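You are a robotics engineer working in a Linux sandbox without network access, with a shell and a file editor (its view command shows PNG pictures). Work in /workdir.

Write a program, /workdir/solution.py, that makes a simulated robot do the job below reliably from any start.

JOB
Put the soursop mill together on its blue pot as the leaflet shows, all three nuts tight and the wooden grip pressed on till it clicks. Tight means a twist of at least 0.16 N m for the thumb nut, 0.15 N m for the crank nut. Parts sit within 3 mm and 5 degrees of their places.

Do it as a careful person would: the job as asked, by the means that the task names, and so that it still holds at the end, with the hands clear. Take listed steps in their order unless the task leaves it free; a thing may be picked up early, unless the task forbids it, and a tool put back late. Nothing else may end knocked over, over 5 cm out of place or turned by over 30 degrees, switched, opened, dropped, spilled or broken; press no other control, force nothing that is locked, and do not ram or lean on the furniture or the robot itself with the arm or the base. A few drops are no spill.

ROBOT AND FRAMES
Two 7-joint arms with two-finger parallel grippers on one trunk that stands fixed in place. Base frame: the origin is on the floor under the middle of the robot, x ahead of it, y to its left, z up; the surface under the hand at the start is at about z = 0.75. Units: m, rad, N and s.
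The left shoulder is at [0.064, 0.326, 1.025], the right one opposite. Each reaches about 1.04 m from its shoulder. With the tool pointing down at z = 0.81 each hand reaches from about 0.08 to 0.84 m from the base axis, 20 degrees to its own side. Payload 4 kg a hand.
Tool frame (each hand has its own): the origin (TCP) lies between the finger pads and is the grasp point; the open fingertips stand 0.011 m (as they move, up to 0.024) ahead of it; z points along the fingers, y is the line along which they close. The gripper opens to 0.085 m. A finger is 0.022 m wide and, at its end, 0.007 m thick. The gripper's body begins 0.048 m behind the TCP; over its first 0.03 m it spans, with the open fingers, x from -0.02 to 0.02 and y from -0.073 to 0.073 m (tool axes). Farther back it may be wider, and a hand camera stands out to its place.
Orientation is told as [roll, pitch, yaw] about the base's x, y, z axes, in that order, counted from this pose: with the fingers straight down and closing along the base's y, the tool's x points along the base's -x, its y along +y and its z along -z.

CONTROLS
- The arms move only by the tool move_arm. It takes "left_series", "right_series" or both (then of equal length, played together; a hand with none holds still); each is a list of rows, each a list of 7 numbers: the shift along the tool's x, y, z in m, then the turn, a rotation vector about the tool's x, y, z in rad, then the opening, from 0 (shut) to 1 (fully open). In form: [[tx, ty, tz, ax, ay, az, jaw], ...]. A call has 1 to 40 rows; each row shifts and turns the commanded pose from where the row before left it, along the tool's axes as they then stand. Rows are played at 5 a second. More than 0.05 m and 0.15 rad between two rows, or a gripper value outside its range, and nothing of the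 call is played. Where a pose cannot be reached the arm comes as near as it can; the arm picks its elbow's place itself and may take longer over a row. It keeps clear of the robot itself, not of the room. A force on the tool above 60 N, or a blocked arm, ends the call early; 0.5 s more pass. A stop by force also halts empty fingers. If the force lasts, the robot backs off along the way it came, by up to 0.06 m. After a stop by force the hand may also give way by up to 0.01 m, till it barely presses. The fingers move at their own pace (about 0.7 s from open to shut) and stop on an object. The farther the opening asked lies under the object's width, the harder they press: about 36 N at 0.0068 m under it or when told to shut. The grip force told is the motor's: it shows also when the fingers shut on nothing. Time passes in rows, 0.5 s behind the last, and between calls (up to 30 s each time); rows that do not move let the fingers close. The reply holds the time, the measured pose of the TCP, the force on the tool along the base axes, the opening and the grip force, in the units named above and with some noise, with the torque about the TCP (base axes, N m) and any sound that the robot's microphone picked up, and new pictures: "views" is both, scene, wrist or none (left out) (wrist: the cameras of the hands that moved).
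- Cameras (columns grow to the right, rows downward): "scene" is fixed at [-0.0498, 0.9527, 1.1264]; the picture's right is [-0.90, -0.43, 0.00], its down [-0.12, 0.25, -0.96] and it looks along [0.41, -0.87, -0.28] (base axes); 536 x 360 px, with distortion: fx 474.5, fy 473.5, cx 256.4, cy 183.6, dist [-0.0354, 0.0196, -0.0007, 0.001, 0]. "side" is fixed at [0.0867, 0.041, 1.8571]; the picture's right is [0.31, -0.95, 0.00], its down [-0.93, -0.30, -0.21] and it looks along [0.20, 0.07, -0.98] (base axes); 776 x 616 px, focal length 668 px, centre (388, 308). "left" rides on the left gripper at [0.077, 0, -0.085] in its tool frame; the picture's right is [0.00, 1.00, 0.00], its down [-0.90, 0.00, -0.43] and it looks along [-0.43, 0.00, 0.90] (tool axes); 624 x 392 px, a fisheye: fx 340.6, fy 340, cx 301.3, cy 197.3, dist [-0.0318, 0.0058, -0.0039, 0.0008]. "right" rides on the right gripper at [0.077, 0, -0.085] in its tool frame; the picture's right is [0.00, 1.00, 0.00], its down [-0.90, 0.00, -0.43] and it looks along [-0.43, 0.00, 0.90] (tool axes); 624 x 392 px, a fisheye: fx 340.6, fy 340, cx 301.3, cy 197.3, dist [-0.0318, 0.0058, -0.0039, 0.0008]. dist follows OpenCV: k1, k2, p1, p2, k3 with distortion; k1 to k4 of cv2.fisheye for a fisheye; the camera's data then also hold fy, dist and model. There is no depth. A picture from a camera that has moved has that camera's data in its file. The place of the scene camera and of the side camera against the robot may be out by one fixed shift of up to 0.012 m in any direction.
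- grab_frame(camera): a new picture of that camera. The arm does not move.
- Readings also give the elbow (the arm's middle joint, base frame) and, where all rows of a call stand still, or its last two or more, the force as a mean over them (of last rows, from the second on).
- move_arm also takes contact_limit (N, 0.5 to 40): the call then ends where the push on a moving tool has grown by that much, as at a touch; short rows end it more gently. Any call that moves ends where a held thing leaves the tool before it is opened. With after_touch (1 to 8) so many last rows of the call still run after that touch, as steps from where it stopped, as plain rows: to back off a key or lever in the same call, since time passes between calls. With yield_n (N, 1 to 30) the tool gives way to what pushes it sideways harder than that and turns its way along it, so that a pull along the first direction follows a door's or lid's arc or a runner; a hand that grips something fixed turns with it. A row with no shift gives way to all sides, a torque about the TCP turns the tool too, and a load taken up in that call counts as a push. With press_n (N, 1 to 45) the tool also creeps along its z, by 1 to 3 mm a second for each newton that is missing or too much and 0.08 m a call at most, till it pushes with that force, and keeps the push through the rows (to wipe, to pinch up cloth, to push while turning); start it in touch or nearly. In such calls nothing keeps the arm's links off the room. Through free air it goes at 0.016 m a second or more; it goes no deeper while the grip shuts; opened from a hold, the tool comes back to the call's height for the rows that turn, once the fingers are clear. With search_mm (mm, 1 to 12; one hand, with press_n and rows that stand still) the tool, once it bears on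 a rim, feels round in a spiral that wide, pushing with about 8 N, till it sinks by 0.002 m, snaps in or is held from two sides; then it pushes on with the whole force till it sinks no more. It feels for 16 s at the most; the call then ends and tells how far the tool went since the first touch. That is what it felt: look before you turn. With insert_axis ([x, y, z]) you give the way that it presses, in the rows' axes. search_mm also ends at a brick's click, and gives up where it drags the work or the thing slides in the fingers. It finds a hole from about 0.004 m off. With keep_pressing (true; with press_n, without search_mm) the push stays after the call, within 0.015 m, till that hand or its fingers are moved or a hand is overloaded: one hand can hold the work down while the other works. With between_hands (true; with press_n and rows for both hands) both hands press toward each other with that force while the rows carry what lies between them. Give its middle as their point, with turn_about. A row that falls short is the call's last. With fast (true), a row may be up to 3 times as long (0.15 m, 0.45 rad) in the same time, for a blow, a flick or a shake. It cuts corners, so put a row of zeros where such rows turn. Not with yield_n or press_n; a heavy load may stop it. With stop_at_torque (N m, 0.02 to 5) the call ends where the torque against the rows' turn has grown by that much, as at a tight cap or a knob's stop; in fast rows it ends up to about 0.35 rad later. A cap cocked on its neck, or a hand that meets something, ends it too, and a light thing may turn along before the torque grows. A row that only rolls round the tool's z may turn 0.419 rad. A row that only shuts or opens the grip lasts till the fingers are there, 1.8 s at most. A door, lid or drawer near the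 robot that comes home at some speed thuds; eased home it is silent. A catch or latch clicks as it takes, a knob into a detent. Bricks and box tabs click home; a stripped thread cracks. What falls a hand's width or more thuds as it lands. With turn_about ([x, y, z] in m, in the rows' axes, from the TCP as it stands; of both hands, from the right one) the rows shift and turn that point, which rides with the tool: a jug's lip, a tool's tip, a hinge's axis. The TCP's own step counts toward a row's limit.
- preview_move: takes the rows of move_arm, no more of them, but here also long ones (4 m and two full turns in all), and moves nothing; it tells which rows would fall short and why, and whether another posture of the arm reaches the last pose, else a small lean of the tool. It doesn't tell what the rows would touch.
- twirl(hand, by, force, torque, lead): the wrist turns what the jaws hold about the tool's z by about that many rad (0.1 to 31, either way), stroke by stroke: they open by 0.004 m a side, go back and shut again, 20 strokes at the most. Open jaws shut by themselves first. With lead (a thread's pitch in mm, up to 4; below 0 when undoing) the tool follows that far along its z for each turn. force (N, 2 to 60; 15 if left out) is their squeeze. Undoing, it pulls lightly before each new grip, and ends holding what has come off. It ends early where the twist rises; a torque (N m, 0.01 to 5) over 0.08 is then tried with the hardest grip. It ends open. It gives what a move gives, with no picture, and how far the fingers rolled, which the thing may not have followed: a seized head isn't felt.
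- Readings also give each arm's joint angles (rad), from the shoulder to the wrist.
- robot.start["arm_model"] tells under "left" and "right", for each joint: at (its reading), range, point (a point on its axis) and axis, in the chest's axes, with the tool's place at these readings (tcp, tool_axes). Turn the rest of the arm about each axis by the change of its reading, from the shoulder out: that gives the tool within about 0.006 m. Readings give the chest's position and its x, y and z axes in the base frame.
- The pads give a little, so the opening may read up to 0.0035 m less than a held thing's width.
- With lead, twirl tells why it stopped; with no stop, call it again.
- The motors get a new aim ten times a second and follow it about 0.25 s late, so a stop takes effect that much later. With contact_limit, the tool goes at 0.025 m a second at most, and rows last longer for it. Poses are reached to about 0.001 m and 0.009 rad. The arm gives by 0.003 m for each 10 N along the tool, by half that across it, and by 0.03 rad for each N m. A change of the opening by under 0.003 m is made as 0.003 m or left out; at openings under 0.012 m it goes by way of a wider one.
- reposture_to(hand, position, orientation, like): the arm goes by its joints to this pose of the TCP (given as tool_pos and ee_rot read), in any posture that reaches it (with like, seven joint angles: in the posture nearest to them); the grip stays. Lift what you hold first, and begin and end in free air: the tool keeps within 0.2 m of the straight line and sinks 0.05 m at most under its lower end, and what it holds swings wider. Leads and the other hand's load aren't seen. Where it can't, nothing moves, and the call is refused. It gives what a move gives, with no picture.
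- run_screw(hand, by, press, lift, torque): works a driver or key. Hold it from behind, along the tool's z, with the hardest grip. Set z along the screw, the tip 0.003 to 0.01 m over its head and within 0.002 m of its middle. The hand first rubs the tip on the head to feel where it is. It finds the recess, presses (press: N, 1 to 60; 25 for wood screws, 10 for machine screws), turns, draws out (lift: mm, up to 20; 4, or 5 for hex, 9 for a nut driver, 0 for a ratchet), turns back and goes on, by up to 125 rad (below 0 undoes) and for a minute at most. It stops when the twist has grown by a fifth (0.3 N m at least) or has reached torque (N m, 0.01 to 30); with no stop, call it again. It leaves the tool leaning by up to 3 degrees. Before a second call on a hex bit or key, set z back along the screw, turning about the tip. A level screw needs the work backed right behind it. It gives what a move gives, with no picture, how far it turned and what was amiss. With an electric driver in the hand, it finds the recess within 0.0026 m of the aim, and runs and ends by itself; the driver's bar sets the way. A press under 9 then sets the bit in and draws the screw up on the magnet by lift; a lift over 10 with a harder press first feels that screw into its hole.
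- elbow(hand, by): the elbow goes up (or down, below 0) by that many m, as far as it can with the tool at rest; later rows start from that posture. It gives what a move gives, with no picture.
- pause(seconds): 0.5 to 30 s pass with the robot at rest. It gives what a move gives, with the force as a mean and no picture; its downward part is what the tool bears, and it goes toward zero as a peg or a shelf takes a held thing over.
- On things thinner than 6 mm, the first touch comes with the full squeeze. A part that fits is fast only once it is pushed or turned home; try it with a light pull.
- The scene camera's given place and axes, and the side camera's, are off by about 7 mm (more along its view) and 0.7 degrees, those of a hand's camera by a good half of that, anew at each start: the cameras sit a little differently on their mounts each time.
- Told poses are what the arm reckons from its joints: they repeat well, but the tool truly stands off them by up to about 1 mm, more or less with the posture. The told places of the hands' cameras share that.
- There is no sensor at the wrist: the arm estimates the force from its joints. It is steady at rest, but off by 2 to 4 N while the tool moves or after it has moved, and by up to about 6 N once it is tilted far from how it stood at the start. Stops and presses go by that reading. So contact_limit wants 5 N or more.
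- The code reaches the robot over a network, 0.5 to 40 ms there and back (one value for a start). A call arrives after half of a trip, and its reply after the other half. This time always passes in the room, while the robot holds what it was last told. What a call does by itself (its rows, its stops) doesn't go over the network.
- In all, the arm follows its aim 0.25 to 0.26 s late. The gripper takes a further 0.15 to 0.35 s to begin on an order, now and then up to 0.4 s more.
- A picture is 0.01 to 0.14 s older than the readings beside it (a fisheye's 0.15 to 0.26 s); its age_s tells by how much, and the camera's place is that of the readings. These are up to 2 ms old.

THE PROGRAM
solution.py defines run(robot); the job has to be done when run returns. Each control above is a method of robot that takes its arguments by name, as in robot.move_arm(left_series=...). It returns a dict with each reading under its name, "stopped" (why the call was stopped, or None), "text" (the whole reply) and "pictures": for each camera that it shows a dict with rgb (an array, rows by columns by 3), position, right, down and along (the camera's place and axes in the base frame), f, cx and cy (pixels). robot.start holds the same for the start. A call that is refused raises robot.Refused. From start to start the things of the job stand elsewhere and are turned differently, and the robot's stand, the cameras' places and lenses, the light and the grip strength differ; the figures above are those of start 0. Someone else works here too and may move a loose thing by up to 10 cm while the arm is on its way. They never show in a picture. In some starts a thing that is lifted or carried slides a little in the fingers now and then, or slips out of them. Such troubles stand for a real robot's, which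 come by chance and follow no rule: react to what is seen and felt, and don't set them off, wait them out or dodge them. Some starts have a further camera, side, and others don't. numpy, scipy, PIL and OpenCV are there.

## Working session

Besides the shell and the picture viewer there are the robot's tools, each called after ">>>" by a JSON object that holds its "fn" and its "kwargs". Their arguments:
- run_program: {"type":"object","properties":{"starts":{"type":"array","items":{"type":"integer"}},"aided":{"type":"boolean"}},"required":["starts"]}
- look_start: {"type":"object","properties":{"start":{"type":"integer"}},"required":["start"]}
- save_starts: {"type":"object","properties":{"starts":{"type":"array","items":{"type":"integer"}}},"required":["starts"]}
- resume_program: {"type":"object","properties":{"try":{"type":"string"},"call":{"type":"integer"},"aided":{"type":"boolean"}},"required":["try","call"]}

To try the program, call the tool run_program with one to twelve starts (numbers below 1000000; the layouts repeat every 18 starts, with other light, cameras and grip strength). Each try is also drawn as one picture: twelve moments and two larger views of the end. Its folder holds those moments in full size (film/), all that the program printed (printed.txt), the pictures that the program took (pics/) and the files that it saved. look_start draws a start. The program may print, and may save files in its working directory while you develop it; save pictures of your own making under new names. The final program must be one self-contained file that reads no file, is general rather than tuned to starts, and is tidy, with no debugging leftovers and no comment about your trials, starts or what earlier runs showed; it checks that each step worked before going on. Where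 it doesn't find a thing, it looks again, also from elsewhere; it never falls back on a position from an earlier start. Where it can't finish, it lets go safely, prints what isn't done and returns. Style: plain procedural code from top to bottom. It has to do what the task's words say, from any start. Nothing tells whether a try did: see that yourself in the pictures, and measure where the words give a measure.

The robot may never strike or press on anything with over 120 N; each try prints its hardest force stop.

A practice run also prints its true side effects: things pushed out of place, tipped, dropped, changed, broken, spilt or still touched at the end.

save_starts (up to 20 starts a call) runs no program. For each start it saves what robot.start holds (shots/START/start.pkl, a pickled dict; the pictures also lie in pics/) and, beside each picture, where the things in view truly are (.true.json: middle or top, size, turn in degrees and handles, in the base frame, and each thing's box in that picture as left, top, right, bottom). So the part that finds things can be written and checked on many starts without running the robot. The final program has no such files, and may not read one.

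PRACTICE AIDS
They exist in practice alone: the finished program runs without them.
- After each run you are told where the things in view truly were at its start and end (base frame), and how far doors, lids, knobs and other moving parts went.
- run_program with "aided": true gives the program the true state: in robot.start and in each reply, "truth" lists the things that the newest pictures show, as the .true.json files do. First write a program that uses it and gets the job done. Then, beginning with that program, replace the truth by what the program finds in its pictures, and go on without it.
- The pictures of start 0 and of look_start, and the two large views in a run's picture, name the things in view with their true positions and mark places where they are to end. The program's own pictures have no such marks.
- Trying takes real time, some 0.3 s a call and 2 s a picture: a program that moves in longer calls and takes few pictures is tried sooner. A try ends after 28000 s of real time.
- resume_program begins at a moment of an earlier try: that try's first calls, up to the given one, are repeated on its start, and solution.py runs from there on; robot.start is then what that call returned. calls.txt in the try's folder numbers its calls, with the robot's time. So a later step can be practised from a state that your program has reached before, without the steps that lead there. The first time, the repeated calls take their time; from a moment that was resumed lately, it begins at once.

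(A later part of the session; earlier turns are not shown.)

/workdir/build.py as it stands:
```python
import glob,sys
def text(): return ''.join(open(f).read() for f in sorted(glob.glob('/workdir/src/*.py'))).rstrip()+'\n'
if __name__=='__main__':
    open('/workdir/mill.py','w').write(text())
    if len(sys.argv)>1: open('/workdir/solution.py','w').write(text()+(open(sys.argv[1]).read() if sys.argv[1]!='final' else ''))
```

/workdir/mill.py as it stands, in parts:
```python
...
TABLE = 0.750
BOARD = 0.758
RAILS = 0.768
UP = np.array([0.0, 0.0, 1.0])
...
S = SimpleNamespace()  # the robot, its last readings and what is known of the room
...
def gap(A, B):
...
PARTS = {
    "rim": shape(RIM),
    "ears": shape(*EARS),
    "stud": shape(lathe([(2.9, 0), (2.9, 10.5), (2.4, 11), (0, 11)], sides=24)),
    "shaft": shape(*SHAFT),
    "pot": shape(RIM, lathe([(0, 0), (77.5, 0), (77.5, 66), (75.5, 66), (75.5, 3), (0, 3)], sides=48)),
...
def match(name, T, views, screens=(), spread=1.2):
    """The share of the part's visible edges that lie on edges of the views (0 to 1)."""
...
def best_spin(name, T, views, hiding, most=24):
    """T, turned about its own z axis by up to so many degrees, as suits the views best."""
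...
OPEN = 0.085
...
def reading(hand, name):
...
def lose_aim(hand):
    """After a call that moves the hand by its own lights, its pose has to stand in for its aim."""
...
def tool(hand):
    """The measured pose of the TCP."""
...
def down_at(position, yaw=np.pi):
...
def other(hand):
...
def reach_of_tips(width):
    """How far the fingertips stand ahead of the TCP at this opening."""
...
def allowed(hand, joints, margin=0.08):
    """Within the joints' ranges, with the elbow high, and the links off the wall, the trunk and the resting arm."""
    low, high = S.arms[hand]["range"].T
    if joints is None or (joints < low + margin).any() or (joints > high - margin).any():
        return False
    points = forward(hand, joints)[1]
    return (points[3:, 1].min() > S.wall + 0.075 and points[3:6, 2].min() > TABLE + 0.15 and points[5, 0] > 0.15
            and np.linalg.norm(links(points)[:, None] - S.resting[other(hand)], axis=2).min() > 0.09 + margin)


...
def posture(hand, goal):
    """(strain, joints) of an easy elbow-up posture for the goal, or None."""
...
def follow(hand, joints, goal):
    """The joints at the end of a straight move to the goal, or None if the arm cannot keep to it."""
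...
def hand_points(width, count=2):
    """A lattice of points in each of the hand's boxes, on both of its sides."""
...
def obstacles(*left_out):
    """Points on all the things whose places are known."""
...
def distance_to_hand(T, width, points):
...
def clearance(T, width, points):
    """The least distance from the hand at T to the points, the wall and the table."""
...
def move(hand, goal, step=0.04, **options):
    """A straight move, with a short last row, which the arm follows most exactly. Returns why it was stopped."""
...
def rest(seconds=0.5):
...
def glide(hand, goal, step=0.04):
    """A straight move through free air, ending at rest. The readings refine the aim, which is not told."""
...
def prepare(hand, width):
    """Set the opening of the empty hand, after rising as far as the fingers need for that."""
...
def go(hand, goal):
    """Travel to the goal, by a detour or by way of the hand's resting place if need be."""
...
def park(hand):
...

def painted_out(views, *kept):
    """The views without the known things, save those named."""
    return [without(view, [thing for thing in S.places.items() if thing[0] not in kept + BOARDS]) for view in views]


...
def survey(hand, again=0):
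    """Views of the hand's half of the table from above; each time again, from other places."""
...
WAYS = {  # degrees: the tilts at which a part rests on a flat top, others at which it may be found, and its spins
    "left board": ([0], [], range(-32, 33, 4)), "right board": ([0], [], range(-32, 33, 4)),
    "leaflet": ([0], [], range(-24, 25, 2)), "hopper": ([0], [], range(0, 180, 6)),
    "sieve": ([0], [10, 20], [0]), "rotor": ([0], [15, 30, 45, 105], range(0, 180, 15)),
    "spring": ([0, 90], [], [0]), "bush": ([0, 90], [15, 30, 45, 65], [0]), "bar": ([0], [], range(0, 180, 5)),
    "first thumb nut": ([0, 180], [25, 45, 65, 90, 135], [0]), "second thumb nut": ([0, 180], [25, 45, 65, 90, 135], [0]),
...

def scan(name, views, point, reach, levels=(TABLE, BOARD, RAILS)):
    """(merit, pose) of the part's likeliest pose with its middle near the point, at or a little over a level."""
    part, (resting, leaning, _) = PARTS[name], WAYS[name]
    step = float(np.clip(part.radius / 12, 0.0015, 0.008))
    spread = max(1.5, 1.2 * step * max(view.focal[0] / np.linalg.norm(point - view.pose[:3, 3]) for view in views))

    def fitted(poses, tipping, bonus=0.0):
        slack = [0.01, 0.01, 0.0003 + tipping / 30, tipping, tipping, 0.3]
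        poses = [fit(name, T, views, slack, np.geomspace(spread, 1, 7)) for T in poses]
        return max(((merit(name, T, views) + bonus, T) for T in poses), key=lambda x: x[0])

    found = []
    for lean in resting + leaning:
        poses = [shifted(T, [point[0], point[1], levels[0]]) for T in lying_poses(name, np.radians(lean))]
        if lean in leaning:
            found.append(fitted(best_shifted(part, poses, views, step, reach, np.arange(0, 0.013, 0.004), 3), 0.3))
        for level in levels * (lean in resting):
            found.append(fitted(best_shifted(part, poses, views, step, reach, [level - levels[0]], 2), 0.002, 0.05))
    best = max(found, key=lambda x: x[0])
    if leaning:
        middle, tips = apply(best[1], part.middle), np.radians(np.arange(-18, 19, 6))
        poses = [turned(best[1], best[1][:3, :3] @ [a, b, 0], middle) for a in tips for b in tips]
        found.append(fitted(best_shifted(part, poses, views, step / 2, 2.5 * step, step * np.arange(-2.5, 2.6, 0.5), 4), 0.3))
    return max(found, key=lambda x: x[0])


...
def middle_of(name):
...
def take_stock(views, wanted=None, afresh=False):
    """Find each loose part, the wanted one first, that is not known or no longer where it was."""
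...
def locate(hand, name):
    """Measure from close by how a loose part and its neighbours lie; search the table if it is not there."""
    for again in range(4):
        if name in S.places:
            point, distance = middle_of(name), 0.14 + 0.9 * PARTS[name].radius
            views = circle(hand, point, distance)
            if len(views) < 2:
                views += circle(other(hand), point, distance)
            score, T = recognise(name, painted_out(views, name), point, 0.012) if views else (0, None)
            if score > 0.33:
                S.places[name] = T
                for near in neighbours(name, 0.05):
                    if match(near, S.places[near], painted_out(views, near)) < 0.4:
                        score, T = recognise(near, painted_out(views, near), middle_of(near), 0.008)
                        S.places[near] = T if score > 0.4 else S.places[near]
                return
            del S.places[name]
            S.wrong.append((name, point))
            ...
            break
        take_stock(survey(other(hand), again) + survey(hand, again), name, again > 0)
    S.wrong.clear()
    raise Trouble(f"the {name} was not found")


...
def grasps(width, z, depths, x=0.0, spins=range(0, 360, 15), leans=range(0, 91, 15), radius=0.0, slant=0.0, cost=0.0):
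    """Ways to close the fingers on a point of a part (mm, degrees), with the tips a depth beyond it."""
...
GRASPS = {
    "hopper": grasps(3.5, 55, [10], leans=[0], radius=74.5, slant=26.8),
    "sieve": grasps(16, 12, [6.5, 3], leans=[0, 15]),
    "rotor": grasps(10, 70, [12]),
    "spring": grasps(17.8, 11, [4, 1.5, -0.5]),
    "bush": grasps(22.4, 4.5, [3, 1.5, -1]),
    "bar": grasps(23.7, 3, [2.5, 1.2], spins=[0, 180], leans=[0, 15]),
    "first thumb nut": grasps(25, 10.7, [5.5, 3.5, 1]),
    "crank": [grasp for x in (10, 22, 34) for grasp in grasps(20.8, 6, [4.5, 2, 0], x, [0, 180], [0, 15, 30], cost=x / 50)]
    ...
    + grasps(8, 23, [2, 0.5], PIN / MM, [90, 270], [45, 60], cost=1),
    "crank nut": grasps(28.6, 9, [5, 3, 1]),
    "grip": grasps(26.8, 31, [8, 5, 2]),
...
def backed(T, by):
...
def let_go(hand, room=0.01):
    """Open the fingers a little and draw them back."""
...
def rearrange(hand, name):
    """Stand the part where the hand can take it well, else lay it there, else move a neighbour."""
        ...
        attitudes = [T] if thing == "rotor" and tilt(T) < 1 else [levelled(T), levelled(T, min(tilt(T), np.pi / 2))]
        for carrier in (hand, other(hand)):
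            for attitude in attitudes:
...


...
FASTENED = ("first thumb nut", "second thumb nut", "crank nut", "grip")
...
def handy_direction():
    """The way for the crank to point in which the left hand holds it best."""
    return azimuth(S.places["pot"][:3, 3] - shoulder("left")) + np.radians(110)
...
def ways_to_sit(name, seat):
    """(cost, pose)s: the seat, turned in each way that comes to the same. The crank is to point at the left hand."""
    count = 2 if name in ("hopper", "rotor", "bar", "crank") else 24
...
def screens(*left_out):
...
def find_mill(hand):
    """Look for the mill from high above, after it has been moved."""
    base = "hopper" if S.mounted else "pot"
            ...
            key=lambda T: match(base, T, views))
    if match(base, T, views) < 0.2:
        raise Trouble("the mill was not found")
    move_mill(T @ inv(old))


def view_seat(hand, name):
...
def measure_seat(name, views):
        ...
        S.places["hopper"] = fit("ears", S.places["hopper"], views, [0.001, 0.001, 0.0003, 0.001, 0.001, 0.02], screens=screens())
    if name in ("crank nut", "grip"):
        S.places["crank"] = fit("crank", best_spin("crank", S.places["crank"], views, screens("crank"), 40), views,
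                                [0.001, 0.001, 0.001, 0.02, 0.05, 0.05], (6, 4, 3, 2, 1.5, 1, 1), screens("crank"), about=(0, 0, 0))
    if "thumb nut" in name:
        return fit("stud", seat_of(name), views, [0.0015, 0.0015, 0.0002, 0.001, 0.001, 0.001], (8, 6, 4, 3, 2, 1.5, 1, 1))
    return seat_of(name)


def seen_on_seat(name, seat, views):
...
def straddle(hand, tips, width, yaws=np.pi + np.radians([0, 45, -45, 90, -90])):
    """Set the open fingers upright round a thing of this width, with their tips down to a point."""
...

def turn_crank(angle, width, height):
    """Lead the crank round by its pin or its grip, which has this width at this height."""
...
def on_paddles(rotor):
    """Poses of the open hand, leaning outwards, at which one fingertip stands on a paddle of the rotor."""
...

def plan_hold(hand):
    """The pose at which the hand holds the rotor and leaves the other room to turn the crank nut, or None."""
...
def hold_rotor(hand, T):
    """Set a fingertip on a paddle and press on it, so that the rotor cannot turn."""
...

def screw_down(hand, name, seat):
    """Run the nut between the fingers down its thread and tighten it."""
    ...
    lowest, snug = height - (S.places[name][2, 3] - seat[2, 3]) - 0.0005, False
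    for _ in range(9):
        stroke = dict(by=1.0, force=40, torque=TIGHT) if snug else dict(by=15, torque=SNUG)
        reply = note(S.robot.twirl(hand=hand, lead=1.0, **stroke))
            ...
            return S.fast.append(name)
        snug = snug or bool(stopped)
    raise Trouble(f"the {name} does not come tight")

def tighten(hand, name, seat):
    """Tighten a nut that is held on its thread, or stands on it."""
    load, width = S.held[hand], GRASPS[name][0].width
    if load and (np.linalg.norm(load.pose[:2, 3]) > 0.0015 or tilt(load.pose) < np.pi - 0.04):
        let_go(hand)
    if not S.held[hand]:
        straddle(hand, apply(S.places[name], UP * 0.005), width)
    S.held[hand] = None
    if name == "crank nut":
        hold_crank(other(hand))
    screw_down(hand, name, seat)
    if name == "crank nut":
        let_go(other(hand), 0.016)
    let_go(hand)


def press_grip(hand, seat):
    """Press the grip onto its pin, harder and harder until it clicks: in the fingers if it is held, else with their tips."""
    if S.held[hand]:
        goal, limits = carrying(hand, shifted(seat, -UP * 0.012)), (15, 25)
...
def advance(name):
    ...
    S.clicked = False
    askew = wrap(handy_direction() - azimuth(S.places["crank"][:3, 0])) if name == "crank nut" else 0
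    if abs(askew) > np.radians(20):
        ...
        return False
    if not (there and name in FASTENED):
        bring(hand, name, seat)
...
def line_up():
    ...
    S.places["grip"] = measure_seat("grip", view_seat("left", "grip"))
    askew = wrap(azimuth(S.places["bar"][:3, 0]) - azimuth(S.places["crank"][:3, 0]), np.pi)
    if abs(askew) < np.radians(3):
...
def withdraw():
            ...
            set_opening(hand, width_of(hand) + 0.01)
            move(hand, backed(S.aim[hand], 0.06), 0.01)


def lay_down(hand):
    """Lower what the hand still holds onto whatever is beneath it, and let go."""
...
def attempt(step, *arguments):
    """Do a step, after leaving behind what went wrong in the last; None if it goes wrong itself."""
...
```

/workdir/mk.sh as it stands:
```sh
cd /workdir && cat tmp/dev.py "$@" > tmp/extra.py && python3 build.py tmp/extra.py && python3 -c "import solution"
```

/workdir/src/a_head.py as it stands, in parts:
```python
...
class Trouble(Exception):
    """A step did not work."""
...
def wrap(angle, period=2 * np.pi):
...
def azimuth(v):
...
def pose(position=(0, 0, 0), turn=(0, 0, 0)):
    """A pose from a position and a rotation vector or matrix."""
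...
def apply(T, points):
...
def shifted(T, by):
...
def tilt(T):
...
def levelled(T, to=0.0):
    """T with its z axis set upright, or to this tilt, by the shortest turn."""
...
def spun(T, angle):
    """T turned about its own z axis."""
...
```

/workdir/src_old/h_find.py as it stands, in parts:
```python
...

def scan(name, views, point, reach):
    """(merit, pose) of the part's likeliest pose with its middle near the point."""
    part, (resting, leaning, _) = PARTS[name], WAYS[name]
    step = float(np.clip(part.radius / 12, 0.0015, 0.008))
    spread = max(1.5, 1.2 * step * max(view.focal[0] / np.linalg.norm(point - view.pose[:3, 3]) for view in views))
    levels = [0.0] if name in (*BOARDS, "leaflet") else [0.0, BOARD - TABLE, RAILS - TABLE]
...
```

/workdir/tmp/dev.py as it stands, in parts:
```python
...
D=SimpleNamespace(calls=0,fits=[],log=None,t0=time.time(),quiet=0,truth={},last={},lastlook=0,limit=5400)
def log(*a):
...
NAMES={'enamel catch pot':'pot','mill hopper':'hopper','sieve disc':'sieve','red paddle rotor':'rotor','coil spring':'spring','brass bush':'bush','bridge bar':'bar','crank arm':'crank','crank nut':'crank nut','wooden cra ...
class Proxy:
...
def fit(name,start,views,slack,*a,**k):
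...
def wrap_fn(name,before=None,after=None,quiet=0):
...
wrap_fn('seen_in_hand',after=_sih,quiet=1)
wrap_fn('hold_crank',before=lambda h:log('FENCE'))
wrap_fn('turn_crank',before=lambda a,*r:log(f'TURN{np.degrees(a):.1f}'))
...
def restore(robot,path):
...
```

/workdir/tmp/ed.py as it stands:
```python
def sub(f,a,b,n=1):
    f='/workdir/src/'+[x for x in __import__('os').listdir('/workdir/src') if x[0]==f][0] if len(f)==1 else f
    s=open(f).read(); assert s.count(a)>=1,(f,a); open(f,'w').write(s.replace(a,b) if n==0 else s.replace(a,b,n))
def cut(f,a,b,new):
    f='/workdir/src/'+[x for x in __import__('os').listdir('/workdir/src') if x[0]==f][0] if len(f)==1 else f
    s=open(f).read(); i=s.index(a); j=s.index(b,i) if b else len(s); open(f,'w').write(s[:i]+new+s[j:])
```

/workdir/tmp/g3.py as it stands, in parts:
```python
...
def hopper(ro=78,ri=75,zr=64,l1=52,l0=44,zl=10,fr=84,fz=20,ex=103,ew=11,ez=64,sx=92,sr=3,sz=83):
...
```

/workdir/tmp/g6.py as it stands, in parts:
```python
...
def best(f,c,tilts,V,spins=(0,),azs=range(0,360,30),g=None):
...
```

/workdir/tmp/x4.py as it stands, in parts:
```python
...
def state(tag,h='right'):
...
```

```bash
cd /workdir && cat > tmp/e1.py <<'EOF'
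from ed import *
cut('j','def plan_hold','def screw_down','''def hold_rotor(hand):
    """Press a fingertip on a paddle, so that the rotor cannot turn, and leave the other hand room at the crank nut."""
    rotor = levelled(S.places["rotor"])
    turning = down_at(apply(rotor, UP * (0.0967 + reach_of_tips(GRASPS["crank nut"][0].width))))
    swept = np.vstack([apply(spun(turning, a), hand_points(0.044, 4).reshape(-1, 3)) for a in np.radians(range(0, 360, 10))])
    points, options = np.r_[obstacles("rotor"), apply(rotor, PARTS["shaft"].cloud)], []
    for T in on_paddles(rotor):
        room = min(distance_to_hand(T, OPEN, swept), *(clearance(backed(T, by), OPEN, points) for by in (0, 0.02, 0.04)))
        before = room > 0.002 and posture(hand, backed(T, 0.08))
        if before and follow(hand, before[1], T) is not None:
            options.append((0.003 * before[0] - room, T))
    if not options:
        raise Trouble("the rotor cannot be held")
    T = min(options, key=lambda option: option[0])[1]
    prepare(hand, OPEN)
    go(hand, backed(T, 0.08))
    glide(hand, backed(T, 0.03), 0.015)
    if move(hand, shifted(backed(T, 0.004), UP * 0.003), 0.004, contact_limit=8) and gap(tool(hand), T) > 0.011:
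        raise Trouble("the fingers met something in the hopper")
    rest()
    free = reading(hand, "wrist_force")[2]
    move(hand, shifted(T, -UP * 0.007), 0.001, contact_limit=6)
    for _ in range(9):
        rest()
        if reading(hand, "wrist_force")[2] - free > 11:
            return
        move(hand, shifted(S.aim[hand], -UP * 0.002), 0.001)
        if tool(hand)[2, 3] < T[2, 3] - 0.012:
            break
    raise Trouble("the finger found no hold on the rotor")


def release_rotor(hand):
    """Take the finger off the paddle and out of the hopper."""
    move(hand, shifted(tool(hand), UP * 0.004), 0.002)
    move(hand, backed(S.aim[hand], 0.08), 0.015)
    rest()


''')
sub('j','''    for _ in range(9):
        stroke =''','''    for _ in range(12):
        stroke =''')
sub('j','snug = snug or bool(stopped)','snug = bool(stopped)')
cut('j','def tighten','def press_grip','''def tighten(hand, name, seat):
    """Tighten a nut that is held on its thread, or stands on it. For the crank nut one hand has to hold the rotor."""
    load, holder = S.held[hand], hand if name == "crank nut" else None
    if load and (holder or np.linalg.norm(load.pose[:2, 3]) > 0.0015 or tilt(load.pose) < np.pi - 0.04):
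        let_go(hand)
    if holder:
        hold_rotor(holder)
        hand = other(holder)
    if not S.held[hand]:
        straddle(hand, apply(S.places[name], UP * 0.005), GRASPS[name][0].width)
    S.held[hand] = None
    screw_down(hand, name, seat)
    let_go(hand)
    if holder:
        park(hand)
        release_rotor(holder)


''')
cut('j','''    if name in ("crank nut", "grip"):
        S.places["crank"] = fit''','''    if "thumb nut" in name:
        return fit("stud"''','''    if name in ("crank nut", "grip"):
        crank = fit("crank", best_spin("crank", S.places["crank"], views, screens("crank"), 180), views,
                    [0.001, 0.001, 0.001, 0.02, 0.05, 0.05], (6, 4, 3, 2, 1.5, 1, 1), screens("crank"), about=(0, 0, 0))
        if match("crank", crank, views, screens("crank")) < 0.22:
            raise Trouble("the crank was not made out")
        S.places["crank"] = crank
        S.places["rotor"] = spun(S.places["rotor"], wrap(azimuth(crank[:3, 0]) - azimuth(S.places["rotor"][:3, 0]), np.pi))
''')
cut('j','''    askew = wrap(handy_direction()''','''    if not (there and name in FASTENED):''','''    if name == "crank nut" and abs(askew()) > np.radians(10):
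        turn_crank(askew(), 0.008, 0.018)
        return False
''')
sub('j','def turn_crank','''def askew():
    """The turn that lays the crank along the bar."""
    return wrap(azimuth(S.places["bar"][:3, 0]) - azimuth(S.places["crank"][:3, 0]), np.pi)


def turn_crank''')
cut('j','''    askew = wrap(azimuth(S.places["bar"]''','''    return False


def withdraw''','''    if abs(askew()) < np.radians(3):
        return True
    turn_crank(askew(), GRASPS["grip"][0].width, 0.025)
''')
sub('j','''    """The way for the crank to point in which the left hand holds it best."""''','''    """The way for the bar, the rotor and the crank to point in which the hands reach them best."""''')
sub('j',''' The crank is to point at the left hand."""''',''' The crank is to point the handy way."""''')
# upside-down nuts
sub('i','''grasps(25, 10.7, [5.5, 3.5, 1]),''','''grasps(25, 10.7, [5.5, 3.5, 1]) + grasps(25, 10.7, [3.5, 1, -1.5], leans=[120, 135, 150]),''')
sub('i','''grasps(28.6, 9, [5, 3, 1]),''','''grasps(28.6, 9, [5, 3, 1], leans=range(0, 151, 15)),''')
sub('i','''        for carrier in (hand, other(hand)):''','''        if "nut" in thing and tilt(T) > 2:
            attitudes += [spun(attitudes[-1], angle) for angle in range(1, 6)]
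        for carrier in (hand, other(hand)):''')
# salvage
sub('h','"hopper": ([0], [], range(0, 180, 6))','"hopper": ([0], [8, 16], range(0, 180, 6))')
sub('h','''def scan(name, views, point, reach, levels=(TABLE, BOARD, RAILS)):
    """(merit, pose) of the part's likeliest pose with its middle near the point, at or a little over a level."""
    part, (resting, leaning, _) = PARTS[name], WAYS[name]
''','''def scan(name, views, point, reach):
    """(merit, pose) of the part's likeliest pose with its middle near the point, at or a little over a level."""
    part, (resting, leaning, _) = PARTS[name], WAYS[name]
    levels = (TABLE + 0.05, TABLE + 0.056) if over_pot(point) else (TABLE, BOARD, RAILS)
''')
sub('g','''def painted_out(views, *kept):
    """The views without the known things, save those named."""
''','''def over_pot(point):
    return np.hypot(*(point - S.places["pot"][:3, 3])[:2]) < 0.07


def painted_out(views, *kept):
    """The views without the known things, save those named, and the mill if one of them lies in it."""
    if any(name in S.places and over_pot(middle_of(name)) for name in kept):
        kept += ("pot", *S.mounted)
''')
sub('h','''point, 0.012) if views else''','''point, 0.012 + 0.018 * over_pot(point)) if views else''')
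sub('h','''        take_stock(survey(other(hand), again) + survey(hand, again), name, again > 0)
''','''        take_stock(survey(other(hand), again) + survey(hand, again), name, again > 0)
        if name in ("hopper", "sieve", "rotor") and (name not in S.places or again == 2):
            S.places[name] = shifted(S.places["pot"], UP * 0.055)
''')
sub('h','''search the table if it is not there."""''','''search the table and the mill if it is not there."""''')
sub('j','''    if match(base, T, views) < 0.2:
        raise Trouble("the mill was not found")''','''    if match(base, T, views) < 0.2:
        if not S.mounted and ("hopper" not in S.places or over_pot(middle_of("hopper"))):
            locate(hand, "hopper")
            rearrange(hand, "hopper")
        raise Trouble("the mill was not found")''')
sub('j','''    """Look for the mill from high above, after it has been moved."""''','''    """Look for the mill from high above, after it has been moved; take off a hopper that has fallen onto the pot."""''')
sub('/workdir/tmp/dev.py',"wrap_fn('hold_crank',before=lambda h:log('FENCE'))","""def state(tag):
    t={x['name']:x for x in D.truth}
    log('STATE',tag,' '.join(f"{NAMES[n]} {(np.array(t[n]['centre'])*1000).round().astype(int).tolist()} y{t[n]['yaw']:.0f} t{t[n]['tilt']}" for n in ('mill hopper','sieve disc','red paddle rotor','crank arm','crank nut') if n in t))
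wrap_fn('hold_rotor',before=lambda h:log('FENCE'),after=lambda r,h:log('HELD',(tool(h)[:3,3]*1000).round(1),(S.aim[h][:3,3]*1000).round(1),reading(h,'wrist_force')))
wrap_fn('measure_seat',after=lambda r,n,v:state(n) if n in('crank nut','grip') else 0)""")
EOF
PYTHONPATH=tmp python3 tmp/e1.py && python3 build.py && python3 tmp/lint.py; grep -n "scan(\|levels" src/*.py | head; grep -h "fit crank" runs/034*/log.txt runs/020*/log.txt | sed 's/.*m \[/[/' | cut -c1-18 | tr '\n' ' '; sed -n '/hopper/p' runs/034_start58/log.txt | sed -n 1,30p | cut -c1-220
```

```text
unused ['rays_of']
S attrs ['aim', 'arms', 'before', 'chance', 'clicked', 'fast', 'held', 'mount', 'mounted', 'now', 'opening', 'places', 'resting', 'robot', 'samples', 'searches', 'table', 'troubled', 'wall', 'wrong']
lines 1833 longest 140
src/h_find.py:68:def scan(name, views, point, reach):
src/h_find.py:71:    levels = (TABLE + 0.05, TABLE + 0.056) if over_pot(point) else (TABLE, BOARD, RAILS)
src/h_find.py:82:        poses = [shifted(T, [point[0], point[1], levels[0]]) for T in lying_poses(name, np.radians(lean))]
src/h_find.py:85:        for level in levels * (lean in resting):
src/h_find.py:86:            found.append(fitted(best_shifted(part, poses, views, step, reach, [level - levels[0]], 2), 0.002, 0.05))
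src/h_find.py:97:    score, T = scan(name, views, point, reach)
src/h_find.py:100:        score -= 2 * max(0, scan(rival, views, apply(T, PARTS[name].middle), 0.005)[0] - score)
[0.53] TRUE-ME [-0 [0.67] TRUE-ME [ 0 [0.59 0.6  0.65] T [0.53] TRUE-ME [ 0 [0.58] TRUE-ME [ 0 [0.06 0.1  0.28] T [0.33 0.13 0.08] T [0.14 0.14 0.22] T [0.11 0.06 0.21] T [0.22 0.11 0.17] T [0.21 0.12 0.13] T [0.16 0.1  0.18] T [0.21 0.09 0.15] T [0.12 0.14 0.18] T [0.13 0.18 0.14] T [0.53] TRUE-ME [-0 [0.5  0.55 0.61] T [0.54] TRUE-ME [ 0 [0.12 0.11 0.21] T [0.14 0.13 0.28] T [0.15 0.16 0.42] T [0.11 0.16 0.31] T [0.11 0.14 0.26] T [0.26 0.18 0.08] T [0.1  0.18 0.27] T [0.29 0.18 0.09] T [0.07 0.17 0.27] T [0.62] TRUE-ME [-0 [0.68] TRUE-ME [-0 [0.58 0.64 0.51] T [0.55] TRUE-ME [-0 [0.21 0.12 0.16] T [0.08 0.12 0.36] T [0.26 0.17 0.11] T [0.29 0.15 0.21] T [0.32 0.16 0.14] T [0.15 0.17 0.33] T [0.33 0.17 0.14] T [0.16 0.18 0.33] T [0.31 0.19 0.16] T [0.6] TRUE-ME [-1. [0.56 0.54 0.45] T [0.53] TRUE-ME [ 0 [0.09 0.18 0.18] T [0.16 0.16 0.14] T [0.45 0.28 0.32] T [0.34 0.46 0.55] T [0.43 0.5  0.55] T [0.56 0.48 0.4 ] T [0.4  0.49 0.57] T [0.58 0.47 0.44] T [0.39 0.49 0.58] T [0.52] TRUE-ME [ 1 [0.59 0.6  0.55] T [0.6] TRUE-ME [ 0. [0.05 0.16 0.26] T [0.16 0.16 0.22] T [0.53 0.51 0.45] T [0.51 0.51 0.55] T [0.47 0.5  0.49] T [0.51 0.53 0.49] T [0.48 0.53 0.51] T [0.57 0.53 0.46] T [0.46 0.52 0.49] T [0.46] TRUE-ME [0. [0.6] TRUE-ME [-0. [0.51 0.56 0.58] T [0.57] TRUE-ME [-1 [0.22 0.13 0.14] T [0.2  0.16 0.08] T [0.11 0.12 0.27] T [0.07 0.1  0.28] T [0.25 0.11 0.06] T [0.07 0.13 0.26] T [0.29 0.15 0.11] T [0.13 0.15 0.29] T [0.28 0.16 0.14] T [0.66] TRUE-ME [-0 [0.58 0.55 0.49] T [0.54] TRUE-ME [ 0 [0.54] TRUE-ME [0. [0.49] TRUE-ME [ 0 [0.61 0.55 0.6 ] T [0.54] TRUE-ME [ 0 [0.63] TRUE-ME [-1 [0.61 0.59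 0.67] T [0.59] TRUE-ME [ 0 [0.59] TRUE-ME [-0 [0.67 0.58 0.65] T [0.53] TRUE-ME [-0 [0.46] TRUE-ME [ 0 [66 97s] stock [5, 8, 11, 14, 17, 22, 25, 28, 31, 34] {'hopper': [506, 289, 799, 0], 'sieve': [307, 255, 767, 3], 'rotor': [482, -294, 809, 0], 'spring': [579, -251, 769, 0], 'bush': [310, -403, 758, 35], 'bar': [315, -2
[137 260s] CHECKPOINT 137_hopper real 457 cpu 67 rss 273
[148 278s] onseat hopper score 0.11 off [-2.8 -0.1  2.1] tilt 1.4 yaw 93.0 seat [489.9  30.2 799.9] tilt 0.0@0 yaw 69.4 TRUE-ME [ 19.9 258.9 -44.2] tilt 0 yaw 6.0
[157 290s]   recognise hopper [151, 154, 157] 0.55 [505.9 289.  758. ] tilt 0.0@110 yaw 6.5 TRUE-ME [ 0.1 -0.1 -0.3] tilt 0 yaw 6.0
[157 290s] take left hopper lean 27 tooltilt 27 cost 0.0 room 20
[161 298s]   fit hopper [161] [505. 289. 758.] tilt 0.1@83 yaw 6.5 d [-0.9 -0.  -0.1] m [0.42] TRUE-ME [ 1.  -0.1 -0.2] tilt 0 yaw 6.0
[166 303s]   inhand hopper 166 score 0.42 px 2.5 d [-0.7 -0.5  1.3] [ 0.1 -0.2 -0.2]
[172 314s] PRINT Trouble: the hopper slipped out of the fingers.
[174 316s] CHECKPOINT 174_hopper real 502 cpu 70 rss 273
[195 351s] CHECKPOINT 195_hopper real 528 cpu 73 rss 273
[215 380s] CHECKPOINT 215_hopper real 552 cpu 75 rss 273
[235 408s] CHECKPOINT 235_hopper real 574 cpu 77 rss 273
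[255 436s] CHECKPOINT 255_hopper real 596 cpu 79 rss 273
[275 464s] CHECKPOINT 275_hopper real 619 cpu 80 rss 273
[295 492s] CHECKPOINT 295_hopper real 641 cpu 82 rss 273
[317 524s] PRINT Not done: hopper, sieve, rotor, spring, bush, bar, first thumb nut, second thumb nut, crank, crank nut, grip.
```

```bash
cd /workdir && cat > tmp/e1.py <<'EOF'
from ed import *
sub('j','''            move(hand, backed(S.aim[hand], 0.06), 0.01)
''','''            move(hand, backed(S.aim[hand], 0.06), 0.01)
            rest()
            lose_aim(hand)
''')
EOF
PYTHONPATH=tmp python3 tmp/e1.py; grep -n "def rays_of" -B2 -A12 src/*.py | head -30; cat > tmp/x11.py <<'EOF'
def run(robot):
    D.limit=1200
    restore(Proxy(robot),'034_start58/cp_174_hopper.pkl')
    log('RESULT',any(attempt(advance,'hopper') for _ in range(5)))
EOF
sh mk.sh tmp/x11.py
```

```text
src/d_vision.py-25-
src/d_vision.py-26-
src/d_vision.py:27:def rays_of(view, pixels):
src/d_vision.py-28-    p = (np.asarray(pixels, float) - view.centre) / view.focal
src/d_vision.py-29-    bent = angle = np.hypot(p[..., 0], p[..., 1]) + 1e-12
src/d_vision.py-30-    for _ in range(5):
src/d_vision.py-31-        angle = bent / np.polyval([*view.dist[::-1], 1.0], angle ** 2)
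src/d_vision.py-32-    return np.concatenate([p * (np.sin(angle) / bent)[..., None], np.cos(angle)[..., None]], -1) @ view.pose[:3, :3].T
src/d_vision.py-33-
src/d_vision.py-34-
src/d_vision.py-35-def sample(image, pixels, mode=cv2.INTER_LINEAR):
src/d_vision.py-36-    """The image's values at an array of pixels; zero outside it."""
src/d_vision.py-37-    flat = pixels.reshape(-1, 2).astype(np.float32)
src/d_vision.py-38-    rows = np.resize(flat, (-(-len(flat) // 1024), 1024, 2))
src/d_vision.py-39-    values = cv2.remap(image, rows, None, mode).reshape(-1, *image.shape[2:])
```

>>> {"fn": "resume_program", "kwargs": {"try": "034_start58", "call": 174, "aided": true}}

```text
start 58: the program ran to its end; ended at 851 s after 383 calls; force stops 0; side effects: none; picture: runs/037_start58/film.png
truly, at the start (base frame, m): enamel catch pot middle [0.49, 0.031, 0.785], turned 93.0 degrees; mill hopper middle [0.506, 0.289, 0.799], turned 6.0 degrees; sieve disc middle [0.307, 0.255, 0.768], turned -22.0 degrees; red paddle rotor middle [0.481, -0.295, 0.809], turned 12.0 degrees; coil spring middle [0.578, -0.252, 0.769], turned -89.0 degrees; brass bush middle [0.309, -0.404, 0.76], turned -16.0 degrees; bridge bar middle [0.314, -0.263, 0.771], turned -88.0 degrees; crank arm middle [0.56, -0.123, 0.773], turned -77.0 degrees; thumb nut middle [0.394, 0.482, 0.761], turned -18.0 degrees; thumb nut middle [0.31, 0.42, 0.766], turned 168.0 degrees; crank nut middle [0.449, -0.131, 0.767], turned 39.0 degrees; wooden crank grip middle [0.27, -0.159, 0.771], turned 86.0 degrees; soursop mill parts board middle [0.424, -0.259, 0.764], turned -88.0 degrees; soursop mill parts board middle [0.424, 0.339, 0.754], turned -90.0 degrees; soursop mill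 leaflet middle [0.744, 0.065, 0.883], turned -88.0 degrees
truly, at the end (base frame, m): enamel catch pot middle [0.489, 0.031, 0.785], turned 94.0 degrees; mill hopper middle [0.49, 0.031, 0.841], turned -110.0 degrees; sieve disc middle [0.307, 0.255, 0.768], turned -22.0 degrees; red paddle rotor middle [0.479, -0.282, 0.808], turned 12.0 degrees; coil spring middle [0.578, -0.252, 0.769], turned -89.0 degrees; brass bush middle [0.309, -0.404, 0.76], turned -16.0 degrees; bridge bar middle [0.325, -0.259, 0.771], turned -78.0 degrees; crank arm middle [0.56, -0.123, 0.773], turned -77.0 degrees; thumb nut middle [0.394, 0.482, 0.761], turned -19.0 degrees; thumb nut middle [0.31, 0.42, 0.766], turned 168.0 degrees; crank nut middle [0.449, -0.131, 0.767], turned 39.0 degrees; wooden crank grip middle [0.608, -0.356, 0.771], turned -30.0 degrees; soursop mill parts board middle [0.424, -0.259, 0.764], turned -88.0 degrees; soursop mill leaflet middle [0.744, 0.065, 0.883], turned -88.0 degrees; soursop mill parts board middle [0.424, 0.339, 0.754], turned -90.0 degrees
Trouble: the mill was not found.
Trouble: the hopper does not go down onto its seat.
```

```bash
cd /workdir; cut -c1-230 runs/037_start58/log.txt | grep -v "^\[[0-9]* [0-9]*s\] move_arm" | head -90
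```

```text
[174 316s] CHECKPOINT 174_hopper real 0 cpu 1 rss 131
[184 331s]   fit rim [178, 181, 184] [498.3  30.4 749.9] tilt 0.0@-159 yaw -0.0 d [ 8.4  0.1 -0. ] m [0.1  0.09 0.08] 
[184 331s] FIND MILL
[227 388s] stock [198, 201, 204, 207, 210, 215, 218, 221, 224, 227] {'hopper': None, 'sieve': [307, 255, 767, 3], 'rotor': [479, -281, 806, 15], 'spring': [579, -251, 769, 0], 'bush': [310, -403, 758, 35], 'bar': [325, -258, 771, 
[236 427s] take left hopper lean 27 tooltilt 24 cost 0.0 room 20
[245 442s]   inhand hopper 245 score 0.32 px 2.5 d [-0.2 -0.9  0.4] [ 0.4  0.1 -0.4]
[248 445s]   taken pinch 3.2 now 3.2 off plan [-0.56  0.   -0.21]
[248 445s] set_down left hopper
[251 449s]   inhand hopper 251 score 0.32 px 3.4 d [-0.5  0.4  2.2] [-0.3  0.1 -0.5]
[254 455s]   lower hopper short 5.9 [463.1 351.7] F [-0.3  1.9 -3.4]
[258 459s] PRINT Trouble: the mill was not found.
[260 461s] CHECKPOINT 260_hopper real 150 cpu 33 rss 322
[270 478s]   fit rim [264, 267, 270] [489.9  30.7 749.9] tilt 0.0@-161 yaw -0.0 d [ 0.   0.4 -0. ] m [0.67 0.64 0.68] 
[270 478s] onseat hopper score 0.10 off [-2.6 -0.4  1.3] tilt 0.7 yaw 14.9 seat [489.9  30.7 799.9] tilt 0.0@0 yaw 69.5 TRUE-ME [-25.  321.4 -43.4] tilt 0 yaw -49.0
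[279 493s]   recognise hopper [273, 276, 279] 0.50 [461.9 351.9 758.1] tilt 0.0@96 yaw 130.5 TRUE-ME [ 0.1  0.1 -0.4] tilt 0 yaw -49.0
[279 493s] take left hopper lean 27 tooltilt 27 cost 0.0 room 20
[283 503s]   fit hopper [283] [461.5 352.1 758. ] tilt 0.1@101 yaw 130.6 d [-0.4  0.2 -0.1] m [0.45] TRUE-ME [ 0.5 -0.1 -0.3] tilt 0 yaw -49.0
[288 509s]   inhand hopper 288 score 0.30 px 7.3 d [-3.6 -0.8  0.5] [ 0.2 -1.6 -0.9]
[291 512s]   taken pinch 3.2 now 3.2 off plan [-0.58  0.   -0.39]
[296 518s]   inhand hopper 296 score 0.37 px 5.0 d [1.  0.4 1.7] [-0.4  1.2 -1. ]
[299 526s]   lower hopper short 5.3 [489.6  32.1] F [-0.1  1.4 -4. ]
[303 530s]   lower hopper short 4.4 [489.7  30.7] F [ 0.3  2.9 -3.7]
[307 534s]   lower hopper short 3.2 [489.9  30.4] F [ 0.4  0.3 -2.4]
[311 539s] CHECKPOINT 311_hopper real 223 cpu 39 rss 322
[321 553s]   fit hopper [315, 318, 321] [485.3  33.4 800.1] tilt 0.0@109 yaw 69.8 d [-4.6  2.7  0.3] m [0.3  0.37 0.32] TRUE-ME [ 2.7 -1.4  4.6] tilt 3 yaw -108.0
[321 553s]   fit ears [315, 318, 321] [485.6  33.  800.1] tilt 0.0@107 yaw 73.8 d [ 0.3 -0.4 -0.1] m [0.29 0.22 0.12] 
[321 553s] onseat hopper score 0.58 off [0.4 0.1 4.1] tilt 3.0 yaw 72.3 seat [485.3  33.4 800.1] tilt 0.0@0 yaw 69.4 TRUE-ME [ 0.6 -0.2  0.6] tilt 3 yaw -108.0
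[330 564s]   recognise hopper [324, 327, 330] 0.58 [485.9  33.5 804.4] tilt 3.1@-40 yaw 72.5 TRUE-ME [ 0.5 -0.   0.4] tilt 3 yaw -108.0
[330 564s] take left hopper lean 27 tooltilt 27 cost 0.0 room 20
[334 573s]   fit hopper [334] [486.1  33.9 804.4] tilt 0.1@-50 yaw 72.3 d [0.2 0.5 0. ] m [0.29] TRUE-ME [ 1.9 -1.9  0.3] tilt 3 yaw -108.0
[339 578s]   inhand hopper 339 score 0.39 px 9.3 d [-4.7 -0.7 -1.2] [ 0.4 -2.8  0.1]
[342 582s]   taken pinch 2.8 now 2.8 off plan [-0.36  0.   -0.27]
[345 584s]   inhand hopper 345 score 0.38 px 1.9 d [-0.3 -0.1  1.1] [-0.  -0.  -0.2]
[348 592s]   lower hopper short 5.3 [485.6  34.7] F [ 1.2  2.6 -3.7]
[352 596s]   lower hopper short 6.0 [484.7  33. ] F [ 1.7  1.2 -4. ]
[356 600s]   lower hopper short 5.9 [485.3  33. ] F [ 1.7  1.4 -3.2]
[360 604s]   lower hopper short 5.2 [486.3  34.4] F [ 1.4  0.8 -2.2]
[364 609s]   lower hopper short 6.4 [485.   33.2] F [ 0.4  0.  -3.8]
[368 613s]   lower hopper short 5.4 [485.6  32.6] F [ 0.   1.3 -3.2]
[372 617s]   lower hopper short 5.8 [485.4  34.5] F [ 1.3  1.1 -2.7]
[376 621s]   lower hopper short 6.3 [484.7  32.4] F [ 0.7  0.4 -3.5]
[380 626s]   lower hopper short 5.5 [486.2  34. ] F [ 1.2  1.8 -2.8]
[384 630s]   lower hopper short 6.0 [484.6  33.3] F [ 1.1  1.3 -3.5]
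[388 634s]   lower hopper short 5.6 [485.6  32.2] F [ 0.   0.9 -3.3]
[392 638s]   lower hopper short 5.5 [485.9  35.3] F [ 0.7  1.1 -3.2]
[396 642s]   lower hopper short 6.5 [483.9  32. ] F [ 0.2  2.1 -3.5]
[400 647s]   lower hopper short 3.8 [487.9  32.5] F [ 1.9 -0.1 -2.7]
[404 652s] CHECKPOINT 404_hopper real 343 cpu 44 rss 322
[414 665s]   fit hopper [408, 411, 414] [484.2  36.1 800.4] tilt 0.0@61 yaw 69.5 d [-1.1  2.7  0.2] m [0.25 0.35 0.3 ] TRUE-ME [ 1.8 -1.1  4.4] tilt 4 yaw -106.0
[414 665s]   fit ears [408, 411, 414] [484.6  36.  800.3] tilt 0.0@63 yaw 75.4 d [ 0.4 -0.1 -0.1] m [0.26 0.32 0.1 ] 
[414 665s] onseat hopper score 0.56 off [0.5 0.4 4.4] tilt 3.5 yaw 73.8 seat [484.2  36.1 800.4] tilt 0.0@0 yaw 69.6 TRUE-ME [0.  0.6 0. ] tilt 4 yaw -106.0
[423 676s]   recognise hopper [417, 420, 423] 0.58 [484.9  36.7 804.9] tilt 3.6@-60 yaw 73.7 TRUE-ME [-0.2  0.6 -0.1] tilt 4 yaw -106.0
[423 676s] take left hopper lean 27 tooltilt 27 cost 0.0 room 20
[427 686s]   fit hopper [427] [485.3  36.1 804.9] tilt 0.1@-45 yaw 73.7 d [ 0.5 -0.6  0. ] m [0.25] TRUE-ME [ 0.6 -1.1 -0.2] tilt 4 yaw -106.0
[432 691s]   inhand hopper 432 score 0.34 px 11.1 d [-5.5 -0.4 -1.7] [ 0.4 -3.4  0.2]
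[435 694s]   taken pinch 2.8 now 2.8 off plan [-0.1   0.    0.53]
[438 696s]   inhand hopper 438 score 0.37 px 1.5 d [-0.4 -0.1  0.8] [ 0.  -0.1 -0.1]
[441 704s]   lower hopper short 4.8 [485.   37.3] F [ 0.5  0.2 -4.4]
[445 708s]   lower hopper short 5.6 [483.9  36.4] F [ 1.1  0.7 -4.8]
[449 712s]   lower hopper short 5.6 [484.2  34.9] F [ 1.1  1.7 -2.5]
[453 717s]   lower hopper short 4.9 [484.5  37.2] F [ 0.3  1.1 -1.8]
[457 721s]   lower hopper short 6.1 [483.2  35.7] F [ 0.3  1.8 -3.6]
[461 725s]   lower hopper short 4.7 [485.2  34.9] F [ 0.2  0.1 -3.7]
[465 729s]   lower hopper short 5.7 [484.   37.4] F [ 0.9  0.5 -1.6]
[469 733s]   lower hopper short 5.9 [483.5  35. ] F [ 1.9  0.  -4.2]
[473 738s]   lower hopper short 4.9 [484.9  36.8] F [-0.4  0.8 -1.4]
[477 742s]   lower hopper short 6.1 [483.5  36.2] F [ 0.2  1.2 -3.8]
[481 746s]   lower hopper short 5.1 [484.6  34.6] F [ 0.7  1.4 -4. ]
[485 750s]   lower hopper short 4.6 [485.3  37.8] F [ 0.7  1.7 -3.3]
[489 754s]   lower hopper short 5.9 [482.4  34.9] F [ 0.3  0.8 -3. ]
[493 759s]   lower hopper short 4.2 [486.1  35.8] F [ 0.6 -0.1 -2.3]
[497 763s]   lower hopper short 6.0 [482.9  38.3] F [ 0.4  1.8 -4. ]
[501 767s]   lower hopper short 5.6 [484.6  33.7] F [ 1.5  2.  -4.5]
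[501 767s] PRINT Trouble: the hopper does not go down onto its seat.
[504 772s] set_down left hopper
[507 776s]   inhand hopper 507 score 0.35 px 2.0 d [-0.7 -0.1  1. ] [ 0.  -0.4 -0.1]
[510 781s]   lower hopper short 6.4 [463.9 351.9] F [-0.3  1.2 -3.9]
[514 786s] CHECKPOINT 514_hopper real 503 cpu 50 rss 322
[524 800s]   fit rim [518, 521, 524] [488.2  30.6 750.1] tilt 0.0@161 yaw 10.2 d [ 4.  -5.5 -0.3] m [0.65 0.65 0.66] 
[524 800s] onseat hopper score 0.10 off [-3.2 -0.2  0.2] tilt 1.3 yaw 129.0 seat [488.2  30.6 800.1] tilt 0.0@0 yaw 69.4 TRUE-ME [-26.3 320.  -42.5] tilt 0 yaw -45.0
[533 813s]   recognise hopper [527, 530, 533] 0.50 [458.7 351.4 758. ] tilt 0.1@114 yaw 134.9 TRUE-ME [-0.6 -0.4 -0.2] tilt 0 yaw -45.0
[533 813s] take left hopper lean 27 tooltilt 27 cost 0.0 room 20
[537 823s]   fit hopper [537] [458.  351.2 757.9] tilt 0.1@102 yaw 135.1 d [-0.6 -0.2 -0.1] m [0.4] TRUE-ME [ 0.  -0.3 -0.1] tilt 0 yaw -45.0
[542 829s]   inhand hopper 542 score 0.40 px 2.7 d [-0.4 -0.6  1.1] [ 0.1 -0.  -0.2]
[545 832s]   taken pinch 4.9 now 4.9 off plan [-0.48  0.   -0.28]
[550 838s]   inhand hopper 550 score 0.37 px 0.9 d [-0.1  0.   0.6] [-0.1 -0.  -0. ]
[553 846s]   lower hopper short 0.3 [489.  31.] F [ 0.2  2.8 -3.2]
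[557 851s] RESULT False
```

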